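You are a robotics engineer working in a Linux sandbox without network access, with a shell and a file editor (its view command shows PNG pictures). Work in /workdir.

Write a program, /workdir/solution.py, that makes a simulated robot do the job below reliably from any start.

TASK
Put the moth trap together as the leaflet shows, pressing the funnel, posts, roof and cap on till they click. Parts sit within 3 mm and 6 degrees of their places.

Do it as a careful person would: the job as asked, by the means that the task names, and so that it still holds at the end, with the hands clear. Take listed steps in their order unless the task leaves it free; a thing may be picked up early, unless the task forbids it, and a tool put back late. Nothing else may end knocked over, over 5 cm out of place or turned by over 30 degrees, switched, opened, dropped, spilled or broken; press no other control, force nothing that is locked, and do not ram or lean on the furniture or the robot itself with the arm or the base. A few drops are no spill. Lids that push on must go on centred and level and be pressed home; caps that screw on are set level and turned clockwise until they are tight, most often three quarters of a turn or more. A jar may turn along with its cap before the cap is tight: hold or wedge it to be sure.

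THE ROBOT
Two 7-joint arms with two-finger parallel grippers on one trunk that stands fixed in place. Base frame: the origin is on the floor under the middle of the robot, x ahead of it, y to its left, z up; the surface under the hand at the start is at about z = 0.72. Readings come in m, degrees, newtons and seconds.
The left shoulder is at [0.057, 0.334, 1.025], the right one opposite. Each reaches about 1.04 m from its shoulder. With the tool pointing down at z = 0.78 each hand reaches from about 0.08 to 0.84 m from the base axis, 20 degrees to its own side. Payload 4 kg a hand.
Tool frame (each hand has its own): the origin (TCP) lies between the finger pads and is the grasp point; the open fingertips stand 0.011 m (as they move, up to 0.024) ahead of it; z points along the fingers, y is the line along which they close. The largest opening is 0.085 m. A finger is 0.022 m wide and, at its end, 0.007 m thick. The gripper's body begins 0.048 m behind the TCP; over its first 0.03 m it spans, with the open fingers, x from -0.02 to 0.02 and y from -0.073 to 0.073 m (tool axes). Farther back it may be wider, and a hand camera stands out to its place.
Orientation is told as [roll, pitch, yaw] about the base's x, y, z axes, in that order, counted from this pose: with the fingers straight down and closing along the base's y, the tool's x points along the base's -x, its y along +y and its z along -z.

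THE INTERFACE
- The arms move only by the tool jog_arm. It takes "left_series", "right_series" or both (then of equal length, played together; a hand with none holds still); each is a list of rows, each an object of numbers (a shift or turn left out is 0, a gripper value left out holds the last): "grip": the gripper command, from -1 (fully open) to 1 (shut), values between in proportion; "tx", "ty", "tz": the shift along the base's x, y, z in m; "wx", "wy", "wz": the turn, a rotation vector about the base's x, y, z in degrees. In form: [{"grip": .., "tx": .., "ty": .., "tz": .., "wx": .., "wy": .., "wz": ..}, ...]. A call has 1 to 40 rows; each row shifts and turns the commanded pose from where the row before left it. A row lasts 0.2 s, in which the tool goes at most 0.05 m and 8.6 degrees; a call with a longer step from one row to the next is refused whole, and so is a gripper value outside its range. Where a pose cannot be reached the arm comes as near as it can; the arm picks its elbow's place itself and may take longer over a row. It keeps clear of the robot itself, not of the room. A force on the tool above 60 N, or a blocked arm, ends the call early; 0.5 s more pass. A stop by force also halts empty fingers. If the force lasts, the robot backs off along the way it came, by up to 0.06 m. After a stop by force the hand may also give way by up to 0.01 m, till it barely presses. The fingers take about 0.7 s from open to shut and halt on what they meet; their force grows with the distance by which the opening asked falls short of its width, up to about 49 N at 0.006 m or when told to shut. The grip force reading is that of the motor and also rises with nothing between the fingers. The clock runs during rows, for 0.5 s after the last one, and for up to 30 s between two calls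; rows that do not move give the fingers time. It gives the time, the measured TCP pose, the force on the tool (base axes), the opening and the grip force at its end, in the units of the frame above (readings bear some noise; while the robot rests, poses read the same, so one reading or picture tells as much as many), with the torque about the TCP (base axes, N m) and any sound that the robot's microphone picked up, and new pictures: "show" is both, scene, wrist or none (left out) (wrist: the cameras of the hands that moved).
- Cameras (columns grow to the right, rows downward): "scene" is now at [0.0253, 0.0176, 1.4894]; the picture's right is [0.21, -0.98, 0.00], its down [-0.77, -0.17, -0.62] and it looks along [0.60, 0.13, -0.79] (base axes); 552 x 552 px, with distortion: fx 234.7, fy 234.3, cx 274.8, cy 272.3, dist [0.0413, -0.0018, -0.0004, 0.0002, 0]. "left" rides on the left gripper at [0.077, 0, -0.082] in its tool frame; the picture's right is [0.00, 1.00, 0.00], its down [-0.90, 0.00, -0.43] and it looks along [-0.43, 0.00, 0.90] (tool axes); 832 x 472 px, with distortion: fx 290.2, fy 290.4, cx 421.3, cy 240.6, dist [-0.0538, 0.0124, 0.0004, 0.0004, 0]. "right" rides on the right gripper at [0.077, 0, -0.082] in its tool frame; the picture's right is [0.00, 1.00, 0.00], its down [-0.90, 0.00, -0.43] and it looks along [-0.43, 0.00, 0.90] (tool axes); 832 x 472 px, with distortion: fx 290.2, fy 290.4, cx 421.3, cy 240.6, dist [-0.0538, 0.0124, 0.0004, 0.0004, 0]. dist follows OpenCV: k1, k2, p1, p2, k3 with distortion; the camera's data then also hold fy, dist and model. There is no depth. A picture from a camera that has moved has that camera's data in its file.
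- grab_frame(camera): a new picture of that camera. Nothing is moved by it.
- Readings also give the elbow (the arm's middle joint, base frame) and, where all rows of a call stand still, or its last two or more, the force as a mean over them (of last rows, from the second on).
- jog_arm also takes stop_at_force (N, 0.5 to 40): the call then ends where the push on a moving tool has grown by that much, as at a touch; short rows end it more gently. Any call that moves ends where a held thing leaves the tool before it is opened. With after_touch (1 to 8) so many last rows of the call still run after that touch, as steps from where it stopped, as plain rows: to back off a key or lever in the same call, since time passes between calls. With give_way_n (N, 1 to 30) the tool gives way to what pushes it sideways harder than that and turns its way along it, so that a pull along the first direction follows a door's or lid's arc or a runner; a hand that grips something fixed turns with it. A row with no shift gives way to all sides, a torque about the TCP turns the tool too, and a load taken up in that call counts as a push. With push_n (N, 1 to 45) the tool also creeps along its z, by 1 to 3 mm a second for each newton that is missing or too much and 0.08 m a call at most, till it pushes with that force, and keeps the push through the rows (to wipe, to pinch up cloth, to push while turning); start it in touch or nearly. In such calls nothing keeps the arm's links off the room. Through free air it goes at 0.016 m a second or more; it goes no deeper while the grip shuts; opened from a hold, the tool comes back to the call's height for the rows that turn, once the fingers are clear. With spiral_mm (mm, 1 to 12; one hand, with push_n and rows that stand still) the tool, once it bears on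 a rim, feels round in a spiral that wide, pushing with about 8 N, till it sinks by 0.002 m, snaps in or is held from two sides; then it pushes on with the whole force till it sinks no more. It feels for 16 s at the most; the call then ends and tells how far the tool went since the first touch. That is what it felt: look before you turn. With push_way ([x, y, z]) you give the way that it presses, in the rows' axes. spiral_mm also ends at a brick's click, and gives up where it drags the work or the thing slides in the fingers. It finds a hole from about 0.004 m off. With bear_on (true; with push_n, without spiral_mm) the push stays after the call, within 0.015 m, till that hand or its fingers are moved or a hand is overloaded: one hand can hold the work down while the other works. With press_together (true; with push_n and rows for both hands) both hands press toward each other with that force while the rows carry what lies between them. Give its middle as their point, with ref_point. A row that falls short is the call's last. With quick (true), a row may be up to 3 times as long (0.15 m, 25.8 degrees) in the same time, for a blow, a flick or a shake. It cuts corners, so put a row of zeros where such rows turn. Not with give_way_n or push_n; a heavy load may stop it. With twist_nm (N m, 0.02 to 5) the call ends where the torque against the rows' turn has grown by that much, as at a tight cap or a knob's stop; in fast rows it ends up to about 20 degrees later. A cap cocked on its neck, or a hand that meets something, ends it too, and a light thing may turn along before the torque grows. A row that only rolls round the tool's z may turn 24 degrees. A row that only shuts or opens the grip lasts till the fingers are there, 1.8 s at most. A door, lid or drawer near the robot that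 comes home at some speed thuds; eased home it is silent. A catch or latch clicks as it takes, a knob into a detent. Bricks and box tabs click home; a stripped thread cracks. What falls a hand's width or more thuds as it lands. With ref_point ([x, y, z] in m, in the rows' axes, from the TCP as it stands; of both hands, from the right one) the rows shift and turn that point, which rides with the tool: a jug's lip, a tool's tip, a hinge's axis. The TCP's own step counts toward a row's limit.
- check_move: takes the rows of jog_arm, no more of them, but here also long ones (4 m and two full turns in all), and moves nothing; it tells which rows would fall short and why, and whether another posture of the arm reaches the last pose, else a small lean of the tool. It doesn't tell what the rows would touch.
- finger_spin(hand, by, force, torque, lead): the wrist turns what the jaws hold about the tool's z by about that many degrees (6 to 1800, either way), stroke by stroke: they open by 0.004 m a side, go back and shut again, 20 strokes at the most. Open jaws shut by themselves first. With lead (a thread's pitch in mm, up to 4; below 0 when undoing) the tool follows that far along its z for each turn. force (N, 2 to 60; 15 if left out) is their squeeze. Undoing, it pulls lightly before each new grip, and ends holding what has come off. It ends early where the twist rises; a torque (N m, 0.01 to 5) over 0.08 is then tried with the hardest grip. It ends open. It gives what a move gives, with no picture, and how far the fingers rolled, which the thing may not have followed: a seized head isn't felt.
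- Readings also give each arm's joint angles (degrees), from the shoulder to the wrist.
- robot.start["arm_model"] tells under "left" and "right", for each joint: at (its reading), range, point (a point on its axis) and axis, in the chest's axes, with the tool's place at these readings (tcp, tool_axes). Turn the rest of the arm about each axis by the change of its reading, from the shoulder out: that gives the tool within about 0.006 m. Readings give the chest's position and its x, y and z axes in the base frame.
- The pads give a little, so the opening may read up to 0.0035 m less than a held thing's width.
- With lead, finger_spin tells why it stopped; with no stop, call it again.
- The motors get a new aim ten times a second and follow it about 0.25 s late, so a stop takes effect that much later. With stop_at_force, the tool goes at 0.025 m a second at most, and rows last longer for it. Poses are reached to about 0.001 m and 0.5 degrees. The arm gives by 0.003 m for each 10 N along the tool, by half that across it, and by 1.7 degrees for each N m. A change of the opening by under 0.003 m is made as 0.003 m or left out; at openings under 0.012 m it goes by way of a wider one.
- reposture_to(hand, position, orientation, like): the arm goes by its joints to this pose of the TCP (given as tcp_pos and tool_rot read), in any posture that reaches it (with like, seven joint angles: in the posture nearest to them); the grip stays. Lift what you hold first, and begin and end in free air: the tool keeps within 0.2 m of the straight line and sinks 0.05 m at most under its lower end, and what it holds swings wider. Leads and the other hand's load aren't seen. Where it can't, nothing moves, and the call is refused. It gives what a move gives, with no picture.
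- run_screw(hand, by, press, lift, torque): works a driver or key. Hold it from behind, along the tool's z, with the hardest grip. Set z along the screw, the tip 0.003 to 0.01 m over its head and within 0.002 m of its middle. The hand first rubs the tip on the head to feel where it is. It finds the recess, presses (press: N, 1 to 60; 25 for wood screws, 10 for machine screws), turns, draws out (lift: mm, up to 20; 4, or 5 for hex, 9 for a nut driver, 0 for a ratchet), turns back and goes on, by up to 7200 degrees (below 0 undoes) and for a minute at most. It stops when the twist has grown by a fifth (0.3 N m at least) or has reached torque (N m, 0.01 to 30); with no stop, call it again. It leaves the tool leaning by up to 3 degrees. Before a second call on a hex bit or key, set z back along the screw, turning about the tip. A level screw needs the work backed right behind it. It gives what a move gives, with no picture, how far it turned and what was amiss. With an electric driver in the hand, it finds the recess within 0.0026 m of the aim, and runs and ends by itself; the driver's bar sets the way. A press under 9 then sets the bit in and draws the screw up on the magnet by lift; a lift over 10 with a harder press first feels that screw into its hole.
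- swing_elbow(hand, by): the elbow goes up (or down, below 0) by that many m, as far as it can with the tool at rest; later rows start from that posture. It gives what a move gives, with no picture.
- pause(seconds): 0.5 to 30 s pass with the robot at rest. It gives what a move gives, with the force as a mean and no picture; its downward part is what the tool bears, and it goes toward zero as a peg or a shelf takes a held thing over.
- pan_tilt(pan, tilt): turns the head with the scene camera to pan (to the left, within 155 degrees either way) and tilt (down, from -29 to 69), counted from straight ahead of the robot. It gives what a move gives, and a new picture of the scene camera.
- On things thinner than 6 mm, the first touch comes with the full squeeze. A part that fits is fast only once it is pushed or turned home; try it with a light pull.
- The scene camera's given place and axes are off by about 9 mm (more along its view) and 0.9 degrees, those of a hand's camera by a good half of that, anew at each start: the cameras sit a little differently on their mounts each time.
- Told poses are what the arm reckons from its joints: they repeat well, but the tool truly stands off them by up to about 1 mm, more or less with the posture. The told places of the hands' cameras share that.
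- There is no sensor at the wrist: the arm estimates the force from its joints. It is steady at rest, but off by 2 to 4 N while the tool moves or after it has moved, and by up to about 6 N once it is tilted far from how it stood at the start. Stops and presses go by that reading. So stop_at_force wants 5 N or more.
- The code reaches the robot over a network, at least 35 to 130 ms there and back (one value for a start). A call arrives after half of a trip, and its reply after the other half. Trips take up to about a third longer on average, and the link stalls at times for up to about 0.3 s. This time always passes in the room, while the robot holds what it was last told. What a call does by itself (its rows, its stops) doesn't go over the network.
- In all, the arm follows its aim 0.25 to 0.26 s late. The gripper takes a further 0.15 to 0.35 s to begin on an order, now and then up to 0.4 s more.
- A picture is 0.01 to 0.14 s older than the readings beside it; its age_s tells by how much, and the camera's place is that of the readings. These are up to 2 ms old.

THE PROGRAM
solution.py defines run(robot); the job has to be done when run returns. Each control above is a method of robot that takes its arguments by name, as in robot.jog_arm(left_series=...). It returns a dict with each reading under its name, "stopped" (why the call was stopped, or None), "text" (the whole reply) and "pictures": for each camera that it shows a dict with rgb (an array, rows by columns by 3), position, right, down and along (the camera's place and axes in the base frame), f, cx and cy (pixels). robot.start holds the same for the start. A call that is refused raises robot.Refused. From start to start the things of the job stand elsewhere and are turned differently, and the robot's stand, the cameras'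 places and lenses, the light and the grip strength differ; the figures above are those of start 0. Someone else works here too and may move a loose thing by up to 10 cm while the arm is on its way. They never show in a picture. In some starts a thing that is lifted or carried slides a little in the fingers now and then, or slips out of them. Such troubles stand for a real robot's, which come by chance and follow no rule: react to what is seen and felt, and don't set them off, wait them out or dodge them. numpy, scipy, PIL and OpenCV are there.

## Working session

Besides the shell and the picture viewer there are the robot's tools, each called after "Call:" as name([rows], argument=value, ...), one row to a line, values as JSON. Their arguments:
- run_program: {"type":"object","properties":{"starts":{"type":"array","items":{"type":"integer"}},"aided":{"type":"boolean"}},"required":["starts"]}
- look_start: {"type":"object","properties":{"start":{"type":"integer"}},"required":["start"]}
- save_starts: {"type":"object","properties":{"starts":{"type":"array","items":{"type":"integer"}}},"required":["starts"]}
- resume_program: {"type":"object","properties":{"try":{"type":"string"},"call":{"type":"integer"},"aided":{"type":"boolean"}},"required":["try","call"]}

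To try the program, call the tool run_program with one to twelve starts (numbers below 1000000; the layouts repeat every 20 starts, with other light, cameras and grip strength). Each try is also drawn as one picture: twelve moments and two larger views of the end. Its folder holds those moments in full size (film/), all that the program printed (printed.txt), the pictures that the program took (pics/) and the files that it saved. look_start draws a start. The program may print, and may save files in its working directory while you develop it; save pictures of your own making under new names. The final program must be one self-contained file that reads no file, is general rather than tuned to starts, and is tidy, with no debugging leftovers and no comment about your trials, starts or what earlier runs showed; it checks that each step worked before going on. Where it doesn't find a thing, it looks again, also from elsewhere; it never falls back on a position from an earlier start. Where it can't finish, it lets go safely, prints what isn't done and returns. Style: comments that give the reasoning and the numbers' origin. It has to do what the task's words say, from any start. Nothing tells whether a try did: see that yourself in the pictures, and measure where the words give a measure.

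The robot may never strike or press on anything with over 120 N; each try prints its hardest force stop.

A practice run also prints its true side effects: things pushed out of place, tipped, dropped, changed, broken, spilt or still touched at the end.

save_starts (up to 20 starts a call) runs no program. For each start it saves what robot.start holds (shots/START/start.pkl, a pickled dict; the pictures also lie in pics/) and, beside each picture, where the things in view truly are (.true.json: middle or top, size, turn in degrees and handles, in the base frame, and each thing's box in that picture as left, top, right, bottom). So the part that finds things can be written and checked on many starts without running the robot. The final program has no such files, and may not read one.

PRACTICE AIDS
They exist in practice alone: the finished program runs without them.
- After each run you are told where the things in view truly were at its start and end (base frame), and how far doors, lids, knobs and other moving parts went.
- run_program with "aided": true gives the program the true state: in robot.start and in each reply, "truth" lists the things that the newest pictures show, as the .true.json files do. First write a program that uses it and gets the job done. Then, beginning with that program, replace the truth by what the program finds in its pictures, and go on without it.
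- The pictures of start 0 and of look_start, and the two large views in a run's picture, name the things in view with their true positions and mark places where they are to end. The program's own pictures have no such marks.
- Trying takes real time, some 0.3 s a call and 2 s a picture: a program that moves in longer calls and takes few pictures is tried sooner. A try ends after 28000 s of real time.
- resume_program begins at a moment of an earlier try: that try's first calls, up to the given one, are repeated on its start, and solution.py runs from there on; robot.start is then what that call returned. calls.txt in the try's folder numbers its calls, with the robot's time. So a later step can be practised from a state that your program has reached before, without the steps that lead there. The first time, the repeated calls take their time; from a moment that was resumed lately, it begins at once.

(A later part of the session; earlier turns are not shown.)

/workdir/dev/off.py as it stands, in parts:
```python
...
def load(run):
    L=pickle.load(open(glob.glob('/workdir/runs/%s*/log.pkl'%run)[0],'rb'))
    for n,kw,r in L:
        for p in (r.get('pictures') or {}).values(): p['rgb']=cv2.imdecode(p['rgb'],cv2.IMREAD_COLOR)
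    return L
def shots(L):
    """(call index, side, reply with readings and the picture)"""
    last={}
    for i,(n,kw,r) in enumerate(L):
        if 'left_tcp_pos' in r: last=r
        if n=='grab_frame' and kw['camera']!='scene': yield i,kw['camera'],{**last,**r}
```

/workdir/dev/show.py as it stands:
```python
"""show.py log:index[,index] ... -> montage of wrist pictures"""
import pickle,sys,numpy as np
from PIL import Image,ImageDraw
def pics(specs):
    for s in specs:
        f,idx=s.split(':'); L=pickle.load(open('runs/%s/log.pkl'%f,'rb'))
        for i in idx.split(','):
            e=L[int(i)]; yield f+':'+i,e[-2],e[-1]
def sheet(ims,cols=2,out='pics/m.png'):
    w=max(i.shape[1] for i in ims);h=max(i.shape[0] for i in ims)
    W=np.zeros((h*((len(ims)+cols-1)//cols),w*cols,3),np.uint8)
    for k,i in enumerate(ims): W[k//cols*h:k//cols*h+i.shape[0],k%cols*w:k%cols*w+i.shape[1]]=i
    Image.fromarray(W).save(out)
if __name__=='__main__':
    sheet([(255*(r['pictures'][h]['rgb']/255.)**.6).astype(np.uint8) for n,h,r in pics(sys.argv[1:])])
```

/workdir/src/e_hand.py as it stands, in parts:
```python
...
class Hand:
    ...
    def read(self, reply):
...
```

View /workdir/runs/014_start22/film.png

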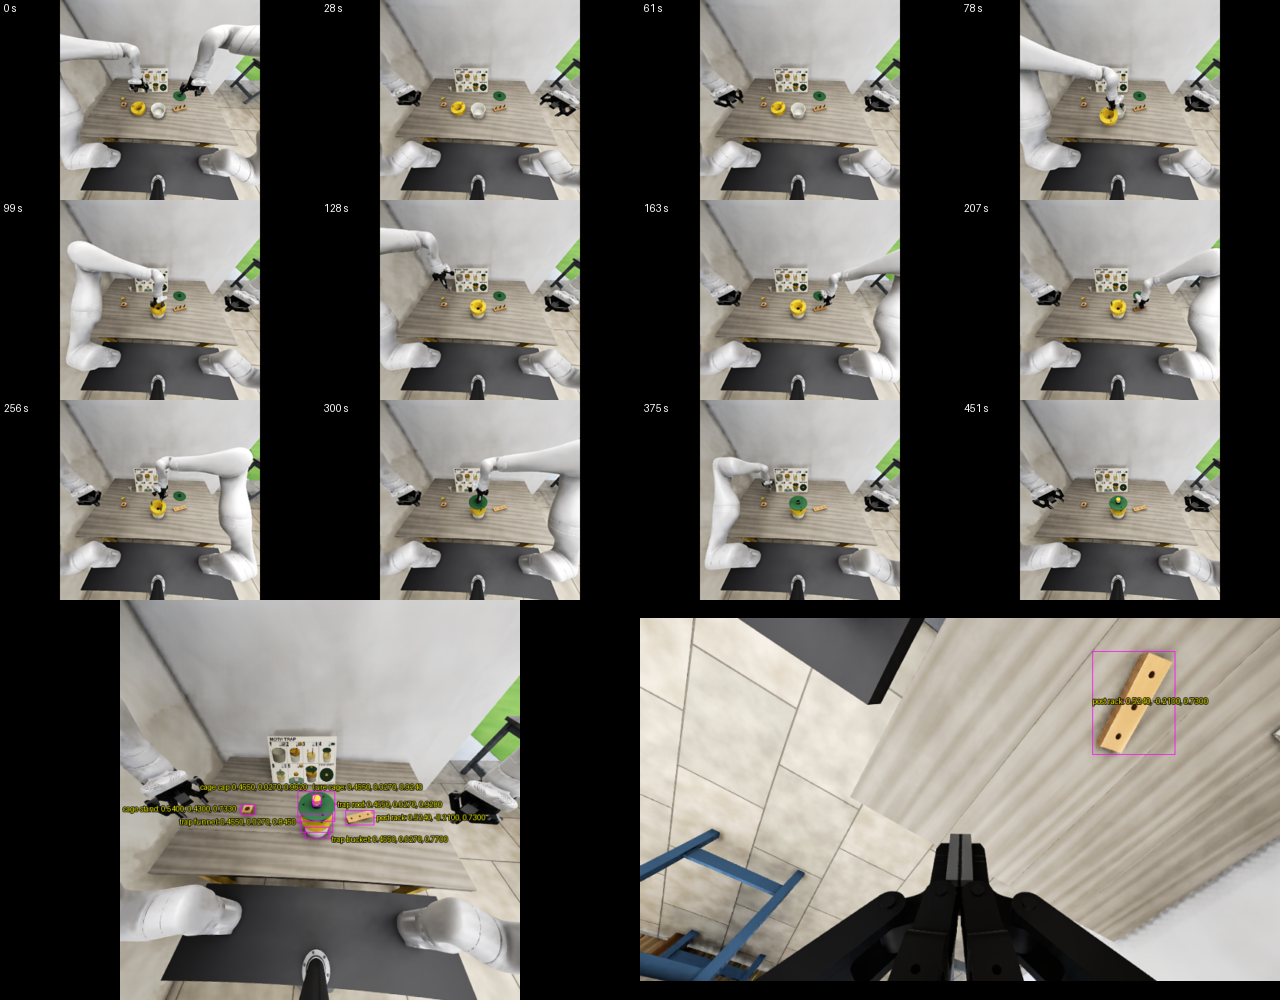

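```bash
cd /workdir && ls runs runs/014_start22 runs/014_start22/film; cat tab.txt; cat dev/off.py dev/replay.py
```

```text
runs:
002_start1
003_start0
004_start0
005_start3
006_start3
007_start3
008_start3
009_start3
010_start3
011_start1
011_start15
012_start20
012_start21
012_start23
012_start24
012_start27
012_start29
012_start30
012_start31
012_start34
012_start37
013_start21
014_start22

runs/014_start22:
calls.txt
film
film.png
log.pkl
notes.txt
pics
printed.txt
solution.py

runs/014_start22/film:
00_0s.png
01_28s.png
02_61s.png
03_78s.png
04_99s.png
05_128s.png
06_163s.png
07_207s.png
08_256s.png
09_300s.png
10_375s.png
11_451s.png
== 0 [0.4664, 0.2796, 1.0319] [0.4375, -0.1418, 1.0926] [12.2, 51.9] [0.0253 0.0176 1.4894] [0.0, 0.0001, 1.0247] 290.2 (472, 832, 3)
    cage cap [0.59, 0.568, 0.728] [0.037, 0.037, 0.016] 16.0 0 [0.72, 0.736]
    cage stand [0.59, 0.48, 0.733] [0.052, 0.052, 0.026] -90.0 0 [0.72, 0.746]
    lure cage [0.678, 0.452, 0.756] [0.035, 0.035, 0.072] -112.0 0 [0.72, 0.792]
    post rack [0.536, -0.159, 0.73] [0.15, 0.044, 0.02] -73.0 0 [0.72, 0.74]
    trap bucket [0.66, 0.1, 0.77] [0.144, 0.144, 0.1] -90.0 0 [0.72, 0.82]
    trap funnel [0.523, 0.3, 0.754] [0.152, 0.152, 0.068] -62.0 0 [0.72, 0.788]
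    trap post [0.522, -0.111, 0.758] [0.013, 0.013, 0.061] -73.0 0 [0.727, 0.788]
    trap post [0.536, -0.159, 0.758] [0.013, 0.013, 0.061] -73.0 0 [0.727, 0.788]
    trap post [0.55, -0.207, 0.758] [0.013, 0.013, 0.061] -73.0 0 [0.727, 0.788]
    trap roof [0.742, -0.116, 0.733] [0.163, 0.163, 0.025] 173.0 0 [0.72, 0.745]
== 1 [0.5343, 0.0986, 1.0053] [0.5029, -0.3748, 0.9945] [-9.8, 49.0] [ 0.0291 -0.0147  1.4936] [-0.0, -0.0, 1.0248] 290.2 (472, 832, 3)
    cage cap [0.78, 0.053, 0.728] [0.037, 0.037, 0.016] -66.0 0 [0.72, 0.736]
    cage stand [0.59, 0.33, 0.733] [0.052, 0.052, 0.026] -90.0 0 [0.72, 0.746]
    lure cage [0.792, 0.211, 0.756] [0.035, 0.035, 0.072] 122.0 0 [0.72, 0.792]
    post rack [0.456, -0.218, 0.73] [0.15, 0.044, 0.02] -76.0 0 [0.72, 0.74]
    trap bucket [0.73, -0.154, 0.77] [0.144, 0.144, 0.1] -113.0 0 [0.72, 0.82]
    trap funnel [0.61, 0.067, 0.754] [0.152, 0.152, 0.068] -64.0 0 [0.72, 0.788]
    trap post [0.444, -0.169, 0.758] [0.013, 0.013, 0.061] -76.0 0 [0.727, 0.788]
    trap post [0.456, -0.218, 0.758] [0.013, 0.013, 0.061] -76.0 0 [0.727, 0.788]
    trap post [0.468, -0.266, 0.758] [0.013, 0.013, 0.061] -76.0 0 [0.727, 0.788]
    trap roof [0.649, -0.396, 0.733] [0.163, 0.163, 0.025] -155.0 0 [0.72, 0.745]
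== 2 [0.5184, 0.1627, 1.0029] [0.4721, -0.2703, 1.0233] [4.4, 56.2] [0.0217 0.006  1.4833] [-0.0, -0.0, 1.0248] 290.2 (472, 832, 3)
    cage cap [0.635, 0.479, 0.728] [0.037, 0.037, 0.016] -21.0 0 [0.72, 0.736]
    cage stand [0.54, 0.43, 0.733] [0.052, 0.052, 0.026] -90.0 0 [0.72, 0.746]
    leaflet [0.867, 0.137, 0.853] [0.42, 0.193, 0.265] -86.0 0 [0.72, 0.985]
    lure cage [0.785, 0.421, 0.756] [0.035, 0.035, 0.072] 72.0 0 [0.72, 0.792]
    post rack [0.524, -0.21, 0.73] [0.15, 0.044, 0.02] -71.0 0 [0.72, 0.74]
    trap bucket [0.456, 0.029, 0.77] [0.144, 0.144, 0.1] 160.0 0 [0.72, 0.82]
    trap funnel [0.492, 0.249, 0.754] [0.152, 0.152, 0.068] -8.0 0 [0.72, 0.788]
    trap post [0.508, -0.163, 0.758] [0.013, 0.013, 0.061] -71.0 0 [0.727, 0.788]
    trap post [0.524, -0.21, 0.758] [0.013, 0.013, 0.061] -71.0 0 [0.727, 0.788]
    trap post [0.54, -0.258, 0.758] [0.013, 0.013, 0.061] -71.0 0 [0.727, 0.788]
    trap roof [0.725, -0.233, 0.733] [0.163, 0.163, 0.025] 71.0 0 [0.72, 0.745]
== 3 [0.4539, 0.0731, 1.064] [0.4254, -0.3379, 1.0917] [-3.3, 59.6] [ 0.0175 -0.0043  1.4789] [-0.0, -0.0001, 1.0248] 290.2 (472, 832, 3)
    cage cap [0.425, 0.016, 0.728] [0.037, 0.037, 0.016] -180.0 0 [0.72, 0.736]
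    cage stand [0.54, 0.28, 0.733] [0.052, 0.052, 0.026] -90.0 0 [0.72, 0.746]
    lure cage [0.664, -0.001, 0.756] [0.035, 0.035, 0.072] 171.0 0 [0.72, 0.792]
    post rack [0.444, -0.347, 0.73] [0.15, 0.044, 0.02] -74.0 0 [0.72, 0.74]
    trap bucket [0.428, -0.123, 0.77] [0.144, 0.144, 0.1] 108.0 0 [0.72, 0.82]
    trap funnel [0.567, 0.153, 0.754] [0.152, 0.152, 0.068] 93.0 0 [0.72, 0.788]
    trap post [0.43, -0.298, 0.758] [0.013, 0.013, 0.061] -74.0 0 [0.727, 0.788]
    trap post [0.444, -0.347, 0.758] [0.013, 0.013, 0.061] -74.0 0 [0.727, 0.788]
    trap post [0.457, -0.395, 0.758] [0.013, 0.013, 0.061] -74.0 0 [0.727, 0.788]
    trap roof [0.676, -0.326, 0.733] [0.163, 0.163, 0.025] -90.0 0 [0.72, 0.745]
== 4 [0.5104, 0.1855, 1.0489] [0.5028, -0.2071, 1.0441] [10.4, 51.7] [0.026  0.0151 1.4897] [0.0, -0.0, 1.0249] 290.2 (472, 832, 3)
    cage cap [0.585, 0.451, 0.728] [0.037, 0.037, 0.016] -155.0 0 [0.72, 0.736]
    lure cage [0.772, 0.485, 0.756] [0.035, 0.035, 0.072] -168.0 0 [0.72, 0.792]
    post rack [0.634, -0.133, 0.73] [0.15, 0.044, 0.02] -106.0 0 [0.72, 0.74]
    trap bucket [0.693, 0.06, 0.77] [0.144, 0.144, 0.1] -173.0 0 [0.72, 0.82]
    trap funnel [0.688, 0.257, 0.754] [0.152, 0.152, 0.068] 3.0 0 [0.72, 0.788]
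    trap post [0.621, -0.181, 0.758] [0.013, 0.013, 0.061] -106.0 0 [0.727, 0.788]
    trap post [0.634, -0.133, 0.758] [0.013, 0.013, 0.061] -106.0 0 [0.727, 0.788]
    trap post [0.647, -0.085, 0.758] [0.013, 0.013, 0.061] -106.0 0 [0.727, 0.788]
    trap roof [0.879, -0.245, 0.733] [0.163, 0.163, 0.025] 6.0 0 [0.72, 0.745]
== 5 [0.4552, 0.067, 1.0899] [0.4174, -0.3484, 1.0699] [-10.3, 56.1] [ 0.0207 -0.014   1.4834] [0.0001, -0.0002, 1.0248] 290.2 (472, 832, 3)
    cage cap [0.368, -0.013, 0.728] [0.037, 0.037, 0.016] -2.0 0 [0.72, 0.736]
    cage stand [0.54, 0.28, 0.733] [0.052, 0.052, 0.026] -90.0 0 [0.72, 0.746]
    lure cage [0.734, 0.29, 0.756] [0.035, 0.035, 0.072] -145.0 0 [0.72, 0.792]
    post rack [0.397, -0.218, 0.73] [0.15, 0.044, 0.02] -112.0 0 [0.72, 0.74]
    trap bucket [0.586, -0.123, 0.77] [0.144, 0.144, 0.1] 94.0 0 [0.72, 0.82]
    trap funnel [0.586, 0.128, 0.754] [0.152, 0.152, 0.068] -88.0 0 [0.72, 0.788]
    trap post [0.379, -0.265, 0.758] [0.013, 0.013, 0.061] -112.0 0 [0.727, 0.788]
    trap post [0.397, -0.218, 0.758] [0.013, 0.013, 0.061] -112.0 0 [0.727, 0.788]
    trap post [0.416, -0.172, 0.758] [0.013, 0.013, 0.061] -112.0 0 [0.727, 0.788]
    trap roof [0.643, -0.424, 0.733] [0.163, 0.163, 0.025] -172.0 0 [0.72, 0.745]
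== 6 [0.5039, 0.2026, 1.003] [0.4941, -0.2274, 1.009] [12.4, 53.0] [0.024  0.0176 1.4877] [0.0001, 0.0, 1.0248] 290.2 (472, 832, 3)
    cage cap [0.721, 0.388, 0.728] [0.037, 0.037, 0.016] -26.0 0 [0.72, 0.736]
    cage stand [0.54, 0.48, 0.733] [0.052, 0.052, 0.026] -90.0 0 [0.72, 0.746]
    lure cage [0.647, 0.3, 0.756] [0.035, 0.035, 0.072] -156.0 0 [0.72, 0.792]
    post rack [0.584, -0.136, 0.73] [0.15, 0.044, 0.02] -85.0 0 [0.72, 0.74]
    trap bucket [0.499, 0.044, 0.77] [0.144, 0.144, 0.1] 96.0 0 [0.72, 0.82]
    trap funnel [0.424, 0.302, 0.754] [0.152, 0.152, 0.068] 163.0 0 [0.72, 0.788]
    trap post [0.58, -0.086, 0.758] [0.013, 0.013, 0.061] -85.0 0 [0.727, 0.788]
    trap post [0.584, -0.136, 0.758] [0.013, 0.013, 0.061] -85.0 0 [0.727, 0.788]
    trap post [0.589, -0.186, 0.758] [0.013, 0.013, 0.061] -85.0 0 [0.727, 0.788]
    trap roof [0.842, -0.191, 0.733] [0.163, 0.163, 0.025] 177.0 0 [0.72, 0.745]
== 7 [0.4423, 0.1263, 1.0695] [0.4859, -0.2441, 1.0541] [-0.4, 49.6] [ 2.9600e-02 -6.0000e-04  1.4927e+00] [0.0, -0.0, 1.0247] 290.2 (472, 832, 3)
    cage cap [0.538, 0.317, 0.728] [0.037, 0.037, 0.016] -130.0 0 [0.72, 0.736]
    cage stand [0.64, 0.33, 0.733] [0.052, 0.052, 0.026] -90.0 0 [0.72, 0.746]
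    lure cage [0.74, 0.303, 0.756] [0.035, 0.035, 0.072] 128.0 0 [0.72, 0.792]
    post rack [0.643, -0.349, 0.73] [0.15, 0.044, 0.02] -79.0 0 [0.72, 0.74]
    trap bucket [0.722, 0.054, 0.77] [0.144, 0.144, 0.1] 145.0 0 [0.72, 0.82]
    trap funnel [0.445, 0.075, 0.754] [0.152, 0.152, 0.068] 50.0 0 [0.72, 0.788]
    trap post [0.633, -0.3, 0.758] [0.013, 0.013, 0.061] -79.0 0 [0.727, 0.788]
    trap post [0.643, -0.349, 0.758] [0.013, 0.013, 0.061] -79.0 0 [0.727, 0.788]
    trap post [0.653, -0.398, 0.758] [0.013, 0.013, 0.061] -79.0 0 [0.727, 0.788]
    trap roof [0.873, -0.393, 0.733] [0.163, 0.163, 0.025] -7.0 0 [0.72, 0.745]
== 8 [0.4465, 0.1067, 1.045] [0.5117, -0.3908, 1.0002] [-5.1, 49.7] [ 0.0292 -0.0075  1.4925] [-0.0, -0.0001, 1.0248] 290.2 (472, 832, 3)
    cage cap [0.558, 0.249, 0.728] [0.037, 0.037, 0.016] 143.0 0 [0.72, 0.736]
    lure cage [0.561, 0.128, 0.756] [0.035, 0.035, 0.072] -147.0 0 [0.72, 0.792]
    post rack [0.601, -0.281, 0.73] [0.15, 0.044, 0.02] -94.0 0 [0.72, 0.74]
    trap bucket [0.606, -0.063, 0.77] [0.144, 0.144, 0.1] 14.0 0 [0.72, 0.82]
    trap funnel [0.718, 0.189, 0.754] [0.152, 0.152, 0.068] -11.0 0 [0.72, 0.788]
    trap post [0.597, -0.331, 0.758] [0.013, 0.013, 0.061] -94.0 0 [0.727, 0.788]
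    trap post [0.601, -0.281, 0.758] [0.013, 0.013, 0.061] -94.0 0 [0.727, 0.788]
    trap post [0.605, -0.231, 0.758] [0.013, 0.013, 0.061] -94.0 0 [0.727, 0.788]
    trap roof [0.797, -0.309, 0.733] [0.163, 0.163, 0.025] -91.0 0 [0.72, 0.745]
== 9 [0.4984, 0.2164, 1.0495] [0.4326, -0.1547, 1.0688] [4.5, 54.5] [0.0238 0.0063 1.4857] [0.0001, -0.0, 1.0248] 290.2 (472, 832, 3)
    cage cap [0.775, 0.485, 0.728] [0.037, 0.037, 0.016] -119.0 0 [0.72, 0.736]
    cage stand [0.59, 0.48, 0.733] [0.052, 0.052, 0.026] -90.0 0 [0.72, 0.746]
    lure cage [0.521, 0.28, 0.756] [0.035, 0.035, 0.072] -170.0 0 [0.72, 0.792]
    post rack [0.537, -0.126, 0.73] [0.15, 0.044, 0.02] -112.0 0 [0.72, 0.74]
    trap bucket [0.701, 0.124, 0.77] [0.144, 0.144, 0.1] 30.0 0 [0.72, 0.82]
    trap funnel [0.735, 0.345, 0.754] [0.152, 0.152, 0.068] 10.0 0 [0.72, 0.788]
    trap post [0.518, -0.172, 0.758] [0.013, 0.013, 0.061] -112.0 0 [0.727, 0.788]
    trap post [0.537, -0.126, 0.758] [0.013, 0.013, 0.061] -112.0 0 [0.727, 0.788]
    trap post [0.556, -0.079, 0.758] [0.013, 0.013, 0.061] -112.0 0 [0.727, 0.788]
    trap roof [0.725, -0.197, 0.733] [0.163, 0.163, 0.025] 148.0 0 [0.72, 0.745]
== 10 [0.3759, 0.0091, 0.993] [0.5105, -0.4903, 1.0451] [-4.9, 48.6] [ 0.0304 -0.0074  1.4942] [-0.0001, 0.0001, 1.0249] 290.2 (472, 832, 3)
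    cage cap [0.653, -0.018, 0.728] [0.037, 0.037, 0.016] 92.0 0 [0.72, 0.736]
    lure cage [0.844, 0.338, 0.756] [0.035, 0.035, 0.072] 100.0 0 [0.72, 0.792]
    post rack [0.516, -0.341, 0.73] [0.15, 0.044, 0.02] -91.0 0 [0.72, 0.74]
    trap bucket [0.613, -0.169, 0.77] [0.144, 0.144, 0.1] -8.0 0 [0.72, 0.82]
    trap funnel [0.686, 0.153, 0.754] [0.152, 0.152, 0.068] 4.0 0 [0.72, 0.788]
    trap post [0.515, -0.391, 0.758] [0.013, 0.013, 0.061] -91.0 0 [0.727, 0.788]
    trap post [0.516, -0.341, 0.758] [0.013, 0.013, 0.061] -91.0 0 [0.727, 0.788]
    trap post [0.517, -0.291, 0.758] [0.013, 0.013, 0.061] -91.0 0 [0.727, 0.788]
    trap roof [0.704, -0.427, 0.733] [0.163, 0.163, 0.025] -129.0 0 [0.72, 0.745]
== 11 [0.4388, 0.1396, 1.0741] [0.4934, -0.228, 1.0493] [3.1, 56.9] [0.0209 0.0042 1.4824] [0.0001, -0.0002, 1.0248] 290.2 (472, 832, 3)
    cage cap [0.806, 0.467, 0.728] [0.037, 0.037, 0.016] 38.0 0 [0.72, 0.736]
    cage stand [0.59, 0.38, 0.733] [0.052, 0.052, 0.026] -90.0 0 [0.72, 0.746]
    lure cage [0.53, 0.107, 0.756] [0.035, 0.035, 0.072] -121.0 0 [0.72, 0.792]
    post rack [0.451, -0.123, 0.73] [0.15, 0.044, 0.02] -81.0 0 [0.72, 0.74]
    trap bucket [0.669, 0.081, 0.77] [0.144, 0.144, 0.1] -70.0 0 [0.72, 0.82]
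    trap funnel [0.384, 0.147, 0.754] [0.152, 0.152, 0.068] 167.0 0 [0.72, 0.788]
    trap post [0.443, -0.073, 0.758] [0.013, 0.013, 0.061] -81.0 0 [0.727, 0.788]
    trap post [0.451, -0.123, 0.758] [0.013, 0.013, 0.061] -81.0 0 [0.727, 0.788]
    trap post [0.459, -0.172, 0.758] [0.013, 0.013, 0.061] -81.0 0 [0.727, 0.788]
    trap roof [0.638, -0.164, 0.733] [0.163, 0.163, 0.025] 34.0 0 [0.72, 0.745]
== 12 [0.4522, 0.0833, 1.0394] [0.4588, -0.3801, 1.0293] [0.7, 46.3] [3.3000e-02 1.1000e-03 1.4977e+00] [-0.0001, 0.0, 1.0249] 290.2 (472, 832, 3)
    cage cap [0.649, 0.312, 0.728] [0.037, 0.037, 0.016] 75.0 0 [0.72, 0.736]
    cage stand [0.54, 0.28, 0.733] [0.052, 0.052, 0.026] -90.0 0 [0.72, 0.746]
    lure cage [0.419, 0.316, 0.756] [0.035, 0.035, 0.072] -82.0 0 [0.72, 0.792]
    post rack [0.51, -0.313, 0.73] [0.15, 0.044, 0.02] -113.0 0 [0.72, 0.74]
    trap bucket [0.555, -0.086, 0.77] [0.144, 0.144, 0.1] 32.0 0 [0.72, 0.82]
    trap funnel [0.445, 0.131, 0.754] [0.152, 0.152, 0.068] -72.0 0 [0.72, 0.788]
    trap post [0.49, -0.359, 0.758] [0.013, 0.013, 0.061] -113.0 0 [0.727, 0.788]
    trap post [0.51, -0.313, 0.758] [0.013, 0.013, 0.061] -113.0 0 [0.727, 0.788]
    trap post [0.53, -0.267, 0.758] [0.013, 0.013, 0.061] -113.0 0 [0.727, 0.788]
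    trap roof [0.701, -0.399, 0.733] [0.163, 0.163, 0.025] 4.0 0 [0.72, 0.745]
== 13 [0.5242, 0.1424, 1.0013] [0.5033, -0.4286, 1.0313] [-10.5, 50.7] [ 0.0271 -0.0154  1.491 ] [-0.0, 0.0002, 1.0249] 290.2 (472, 832, 3)
    cage cap [0.471, 0.297, 0.728] [0.037, 0.037, 0.016] 0.0 0 [0.72, 0.736]
    cage stand [0.54, 0.28, 0.733] [0.052, 0.052, 0.026] -90.0 0 [0.72, 0.746]
    lure cage [0.761, 0.297, 0.756] [0.035, 0.035, 0.072] 155.0 0 [0.72, 0.792]
    post rack [0.466, -0.34, 0.73] [0.15, 0.044, 0.02] -113.0 0 [0.72, 0.74]
    trap bucket [0.574, -0.082, 0.77] [0.144, 0.144, 0.1] 132.0 0 [0.72, 0.82]
    trap funnel [0.596, 0.153, 0.754] [0.152, 0.152, 0.068] -96.0 0 [0.72, 0.788]
    trap post [0.446, -0.386, 0.758] [0.013, 0.013, 0.061] -113.0 0 [0.727, 0.788]
    trap post [0.466, -0.34, 0.758] [0.013, 0.013, 0.061] -113.0 0 [0.727, 0.788]
    trap post [0.485, -0.294, 0.758] [0.013, 0.013, 0.061] -113.0 0 [0.727, 0.788]
    trap roof [0.639, -0.316, 0.733] [0.163, 0.163, 0.025] 4.0 0 [0.72, 0.745]
== 14 [0.3762, 0.0169, 1.0301] [0.5281, -0.4135, 1.0519] [-9.8, 57.1] [ 0.0197 -0.0131  1.4821] [-0.0001, 0.0, 1.0248] 290.2 (472, 832, 3)
    cage cap [0.337, 0.179, 0.728] [0.037, 0.037, 0.016] -139.0 0 [0.72, 0.736]
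    cage stand [0.54, 0.28, 0.733] [0.052, 0.052, 0.026] -90.0 0 [0.72, 0.746]
    lure cage [0.519, 0.035, 0.756] [0.035, 0.035, 0.072] 132.0 0 [0.72, 0.792]
    post rack [0.459, -0.348, 0.73] [0.15, 0.044, 0.02] -100.0 0 [0.72, 0.74]
    trap bucket [0.397, -0.126, 0.77] [0.144, 0.144, 0.1] -77.0 0 [0.72, 0.82]
    trap funnel [0.658, 0.019, 0.754] [0.152, 0.152, 0.068] 111.0 0 [0.72, 0.788]
    trap post [0.45, -0.398, 0.758] [0.013, 0.013, 0.061] -100.0 0 [0.727, 0.788]
    trap post [0.459, -0.348, 0.758] [0.013, 0.013, 0.061] -100.0 0 [0.727, 0.788]
    trap post [0.467, -0.299, 0.758] [0.013, 0.013, 0.061] -100.0 0 [0.727, 0.788]
    trap roof [0.675, -0.198, 0.733] [0.163, 0.163, 0.025] -90.0 0 [0.72, 0.745]
== 15 [0.54, 0.0614, 1.0909] [0.5234, -0.3458, 1.0174] [2.2, 53.4] [0.0253 0.0031 1.4872] [0.0, 0.0001, 1.0247] 290.2 (472, 832, 3)
    cage cap [0.832, 0.041, 0.728] [0.037, 0.037, 0.016] -142.0 0 [0.72, 0.736]
    lure cage [0.681, 0.442, 0.756] [0.035, 0.035, 0.072] -54.0 0 [0.72, 0.792]
    post rack [0.513, -0.225, 0.73] [0.15, 0.044, 0.02] -61.0 0 [0.72, 0.74]
    trap bucket [0.695, -0.089, 0.77] [0.144, 0.144, 0.1] -107.0 0 [0.72, 0.82]
    trap funnel [0.552, 0.118, 0.754] [0.152, 0.152, 0.068] -79.0 0 [0.72, 0.788]
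    trap post [0.489, -0.182, 0.758] [0.013, 0.013, 0.061] -61.0 0 [0.727, 0.788]
    trap post [0.513, -0.225, 0.758] [0.013, 0.013, 0.061] -61.0 0 [0.727, 0.788]
    trap post [0.537, -0.269, 0.758] [0.013, 0.013, 0.061] -61.0 0 [0.727, 0.788]
    trap roof [0.752, -0.357, 0.733] [0.163, 0.163, 0.025] -80.0 0 [0.72, 0.745]
== 16 [0.4283, 0.1679, 1.0901] [0.485, -0.2453, 1.0071] [-3.1, 49.0] [ 0.0302 -0.0046  1.4936] [0.0001, 0.0002, 1.0247] 290.2 (472, 832, 3)
    cage cap [0.841, 0.293, 0.728] [0.037, 0.037, 0.016] -126.0 0 [0.72, 0.736]
    lure cage [0.803, 0.188, 0.756] [0.035, 0.035, 0.072] 58.0 0 [0.72, 0.792]
    post rack [0.526, -0.146, 0.73] [0.15, 0.044, 0.02] -83.0 0 [0.72, 0.74]
    trap bucket [0.652, -0.018, 0.77] [0.144, 0.144, 0.1] 178.0 0 [0.72, 0.82]
    trap funnel [0.629, 0.23, 0.754] [0.152, 0.152, 0.068] 16.0 0 [0.72, 0.788]
    trap post [0.52, -0.097, 0.758] [0.013, 0.013, 0.061] -83.0 0 [0.727, 0.788]
    trap post [0.526, -0.146, 0.758] [0.013, 0.013, 0.061] -83.0 0 [0.727, 0.788]
    trap post [0.532, -0.196, 0.758] [0.013, 0.013, 0.061] -83.0 0 [0.727, 0.788]
    trap roof [0.724, -0.267, 0.733] [0.163, 0.163, 0.025] -119.0 0 [0.72, 0.745]
== 17 [0.5436, 0.0047, 1.0803] [0.4315, -0.3308, 1.0986] [-13.5, 50.7] [ 0.0261 -0.0197  1.4911] [-0.0, 0.0, 1.0247] 290.2 (472, 832, 3)
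    cage cap [0.835, 0.189, 0.728] [0.037, 0.037, 0.016] 74.0 0 [0.72, 0.736]
    cage stand [0.59, 0.28, 0.733] [0.052, 0.052, 0.026] -90.0 0 [0.72, 0.746]
    lure cage [0.638, 0.202, 0.756] [0.035, 0.035, 0.072] -81.0 0 [0.72, 0.792]
    post rack [0.461, -0.243, 0.73] [0.15, 0.044, 0.02] -59.0 0 [0.72, 0.74]
    trap bucket [0.684, -0.162, 0.77] [0.144, 0.144, 0.1] -75.0 0 [0.72, 0.82]
    trap funnel [0.66, 0.04, 0.754] [0.152, 0.152, 0.068] -13.0 0 [0.72, 0.788]
    trap post [0.436, -0.2, 0.758] [0.013, 0.013, 0.061] -59.0 0 [0.727, 0.788]
    trap post [0.461, -0.243, 0.758] [0.013, 0.013, 0.061] -59.0 0 [0.727, 0.788]
    trap post [0.487, -0.286, 0.758] [0.013, 0.013, 0.061] -59.0 0 [0.727, 0.788]
    trap roof [0.627, -0.473, 0.733] [0.163, 0.163, 0.025] -89.0 0 [0.72, 0.745]
== 18 [0.5034, 0.204, 0.9934] [0.4077, -0.2123, 1.0943] [8.6, 47.1] [0.0313 0.0131 1.4965] [0.0003, -0.0, 1.025] 290.2 (472, 832, 3)
    cage cap [0.654, 0.49, 0.728] [0.037, 0.037, 0.016] -72.0 0 [0.72, 0.736]
    cage stand [0.69, 0.38, 0.733] [0.052, 0.052, 0.026] -90.0 0 [0.72, 0.746]
    lure cage [0.605, 0.428, 0.756] [0.035, 0.035, 0.072] 164.0 0 [0.72, 0.792]
    post rack [0.624, -0.243, 0.73] [0.15, 0.044, 0.02] -82.0 0 [0.72, 0.74]
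    trap bucket [0.574, -0.036, 0.77] [0.144, 0.144, 0.1] -125.0 0 [0.72, 0.82]
    trap funnel [0.643, 0.235, 0.754] [0.152, 0.152, 0.068] 153.0 0 [0.72, 0.788]
    trap post [0.617, -0.194, 0.758] [0.013, 0.013, 0.061] -82.0 0 [0.727, 0.788]
    trap post [0.624, -0.243, 0.758] [0.013, 0.013, 0.061] -82.0 0 [0.727, 0.788]
    trap post [0.631, -0.293, 0.758] [0.013, 0.013, 0.061] -82.0 0 [0.727, 0.788]
    trap roof [0.826, -0.149, 0.733] [0.163, 0.163, 0.025] 60.0 0 [0.72, 0.745]
== 19 [0.4943, 0.2259, 1.0664] [0.4978, -0.2183, 1.0463] [-0.5, 45.0] [ 3.4400e-02 -8.0000e-04  1.4998e+00] [0.0001, -0.0001, 1.0247] 290.2 (472, 832, 3)
    cage cap [0.447, 0.361, 0.728] [0.037, 0.037, 0.016] -170.0 0 [0.72, 0.736]
    cage stand [0.54, 0.38, 0.733] [0.052, 0.052, 0.026] -90.0 0 [0.72, 0.746]
    lure cage [0.767, 0.232, 0.756] [0.035, 0.035, 0.072] -66.0 0 [0.72, 0.792]
    post rack [0.445, -0.148, 0.73] [0.15, 0.044, 0.02] -90.0 0 [0.72, 0.74]
    trap bucket [0.643, 0.02, 0.77] [0.144, 0.144, 0.1] -3.0 0 [0.72, 0.82]
    trap funnel [0.583, 0.215, 0.754] [0.152, 0.152, 0.068] 180.0 0 [0.72, 0.788]
    trap post [0.444, -0.098, 0.758] [0.013, 0.013, 0.061] -90.0 0 [0.727, 0.788]
    trap post [0.445, -0.198, 0.758] [0.013, 0.013, 0.061] -90.0 0 [0.727, 0.788]
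    trap post [0.445, -0.148, 0.758] [0.013, 0.013, 0.061] -90.0 0 [0.727, 0.788]
    trap roof [0.604, -0.211, 0.733] [0.163, 0.163, 0.025] 77.0 0 [0.72, 0.745]
"""offline helpers: exec the sources, make Views from logged replies, draw"""
import glob,pickle,json,sys,time
sys.path.insert(0,'/workdir/dev')
for f in sorted(glob.glob('/workdir/src/*.py')): exec(compile(open(f).read(),f,'exec'))
def note(*a): print(' '.join(str(np.round(x,2)) if isinstance(x,(float,np.ndarray,np.floating)) else str(x) for x in a))
from PIL import Image
from show import sheet
np.set_printoptions(precision=4,suppress=True,linewidth=200)
NOMINAL=pose(np.c_[[0,1,0],[-np.cos(.44454),0,-np.sin(.44454)],[-np.sin(.44454),0,np.cos(.44454)]],(.077,0,-.082))
class FakeHand:
    def __init__(s,side): s.side=side; s.mount=NOMINAL.copy(); s.calibrated=False
    def view(s,r):
        h=s.side
        s.tool=pose(Rotation.from_euler('xyz',r[h+'_tool_rot'],degrees=True).as_matrix()@DOWNWARD,r[h+'_tcp_pos']); s.gap=r[h+'_finger_gap']
        v=View(r['pictures'][h],s); v.rgb=r['pictures'][h]['rgb']; v.truth=r.get('truth'); return v
NAMES={'trap bucket':BUCKET,'trap funnel':FUNNEL,'trap post':POST,'trap roof':ROOF,'lure cage':CAGE,'cage cap':CAP}
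def true_things(truth,name=None):
    return [Thing(NAMES[t['name']],shift(*t['centre'][:2],t['foot_top_z'][0])@turn(z=t['yaw']+90)) for t in truth if t['name'] in NAMES and name in(None,t['name'])]
def draw(v,things,box=None,sc=2,mask=True,gamma=.7):
    E=[Edges(v,t,[o for o in things if o is not t]) for t in things]
    if box is None: box=(0,0,832,472)
    elif box=='auto':
        A=np.concatenate([e.pixels for e in E]); box=np.r_[A.min(0)-15,A.max(0)+15].astype(int)
    rgb=(255*(v.rgb/255)**gamma).astype(np.uint8)
    if mask:
        m=(v.colours==HIDDEN).astype(np.uint8); rgb[(cv2.dilate(m,np.ones((3,3),np.uint8))-m)>0]=(0,120,255)
    im=np.array(Image.fromarray(rgb).crop(tuple(box)).resize((int((box[2]-box[0])*sc),int((box[3]-box[1])*sc)),Image.BICUBIC))
    for e in E:
        for p,m in zip(e.pixels,e.misfit(v,2)):
            q=(p-box[:2]+.5)*sc-.5
            cv2.circle(im,tuple((q*16).astype(int)),int(8*max(sc,1.5)**.7),(255,0,255) if not np.isfinite(m) else (255,0,0) if abs(m)>1 else (0,0,255),-1,cv2.LINE_AA,4)
    return im
def desc(T): return '%s yaw %.2f tilt %s'%(T[:3,3]*1000,heading(T[:3,0]),swing(UP,T[:3,2])[:2].round(2))
def load(run):
    L=pickle.load(open(glob.glob('/workdir/runs/%s*/log.pkl'%run)[0],'rb'))
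    for n,kw,r in L:
        for p in (r.get('pictures') or {}).values(): p['rgb']=cv2.imdecode(p['rgb'],cv2.IMREAD_COLOR)
    return L
def shots(L):
    """(call index, side, reply with readings and the picture)"""
    last={}
    for i,(n,kw,r) in enumerate(L):
        if 'left_tcp_pos' in r: last=r
        if n=='grab_frame' and kw['camera']!='scene': yield i,kw['camera'],{**last,**r}
"""replay a logged run through the current sources; stops when the calls diverge in kind"""
exec(open('/workdir/dev/off.py').read())
class End(BaseException): pass
class Fake:
    class Refused(Exception): pass
    def __init__(s,L): s.L=L; s.start=L[0][2]; s.i=0
    def __getattr__(s,name):
        def call(**kw):
            global LAST
            s.i+=1
            if s.i>=len(s.L) or s.L[s.i][0]!=name: raise End(s.i,name)
            LAST=s.L[s.i][2]
            if 'refused' in LAST: raise s.Refused(LAST['refused'])
            return LAST
        return call
if __name__=='__main__':
    R=Fake(load(sys.argv[1]));_n=note
    def note(*a): _n(R.i+1,*a)
    try: run(R)
    except End as e: print('end of log',e)
```

```bash
cd /workdir && cat dev/show.py | head -40; cat > dev/t6.py <<'EOF'
exec(open('/workdir/dev/off.py').read())
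L=load('014')
S=list(shots(L))
print([i for i,_,_ in S])
ims=[]
for i,side,r in S:
    if i in (222,272,283,298,313): ims.append(cv2.resize(r['pictures'][side]['rgb'][20:400,200:640],None,fx=1.4,fy=1.4,interpolation=cv2.INTER_CUBIC))
for i,side,r in S:
    if i==313 or i==283: print([ (t['name'],t['centre'],t.get('foot_top_z')) for t in r['truth']]); print(r['truth'][0])
sheet(ims,3)
EOF
python dev/t6.py
```

```text
"""show.py log:index[,index] ... -> montage of wrist pictures"""
import pickle,sys,numpy as np
from PIL import Image,ImageDraw
def pics(specs):
    for s in specs:
        f,idx=s.split(':'); L=pickle.load(open('runs/%s/log.pkl'%f,'rb'))
        for i in idx.split(','):
            e=L[int(i)]; yield f+':'+i,e[-2],e[-1]
def sheet(ims,cols=2,out='pics/m.png'):
    w=max(i.shape[1] for i in ims);h=max(i.shape[0] for i in ims)
    W=np.zeros((h*((len(ims)+cols-1)//cols),w*cols,3),np.uint8)
    for k,i in enumerate(ims): W[k//cols*h:k//cols*h+i.shape[0],k%cols*w:k%cols*w+i.shape[1]]=i
    Image.fromarray(W).save(out)
if __name__=='__main__':
    sheet([(255*(r['pictures'][h]['rgb']/255.)**.6).astype(np.uint8) for n,h,r in pics(sys.argv[1:])])
[6, 8, 10, 12, 17, 19, 21, 23, 28, 30, 38, 40, 50, 63, 79, 81, 83, 85, 90, 92, 94, 96, 100, 102, 110, 112, 128, 132, 134, 139, 141, 157, 161, 163, 172, 174, 190, 194, 196, 204, 206, 222, 239, 241, 243, 245, 250, 252, 254, 256, 261, 263, 272, 274, 283, 287, 289, 298, 300, 313]
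[('trap bucket', [0.455, 0.027, 0.77], [0.72, 0.82]), ('lure cage', [0.455, 0.027, 0.924], [0.888, 0.96]), ('trap funnel', [0.455, 0.027, 0.845], [0.811, 0.879]), ('trap post', [0.506, -0.002, 0.897], [0.867, 0.928]), ('trap post', [0.404, -0.002, 0.897], [0.867, 0.928]), ('trap post', [0.454, 0.086, 0.897], [0.867, 0.928]), ('trap roof', [0.455, 0.027, 0.928], [0.915, 0.94]), ('cage cap', [0.635, 0.479, 0.728], [0.72, 0.736]), ('post rack', [0.524, -0.21, 0.73], [0.72, 0.74])]
{'name': 'trap bucket', 'centre': [0.455, 0.027, 0.77], 'size': [0.144, 0.144, 0.1], 'yaw': 161.0, 'tilt': 0, 'foot_top_z': [0.72, 0.82]}
[('trap bucket', [0.455, 0.027, 0.77], [0.72, 0.82]), ('lure cage', [0.455, 0.027, 0.924], [0.888, 0.96]), ('trap funnel', [0.455, 0.027, 0.845], [0.811, 0.879]), ('trap post', [0.506, -0.002, 0.897], [0.867, 0.928]), ('trap post', [0.404, -0.002, 0.897], [0.867, 0.928]), ('trap post', [0.454, 0.086, 0.897], [0.867, 0.928]), ('trap roof', [0.455, 0.027, 0.928], [0.915, 0.94]), ('cage cap', [0.455, 0.027, 0.962], [0.954, 0.97]), ('post rack', [0.524, -0.21, 0.73], [0.72, 0.74])]
{'name': 'trap bucket', 'centre': [0.455, 0.027, 0.77], 'size': [0.144, 0.144, 0.1], 'yaw': 161.0, 'tilt': 0, 'foot_top_z': [0.72, 0.82]}
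```

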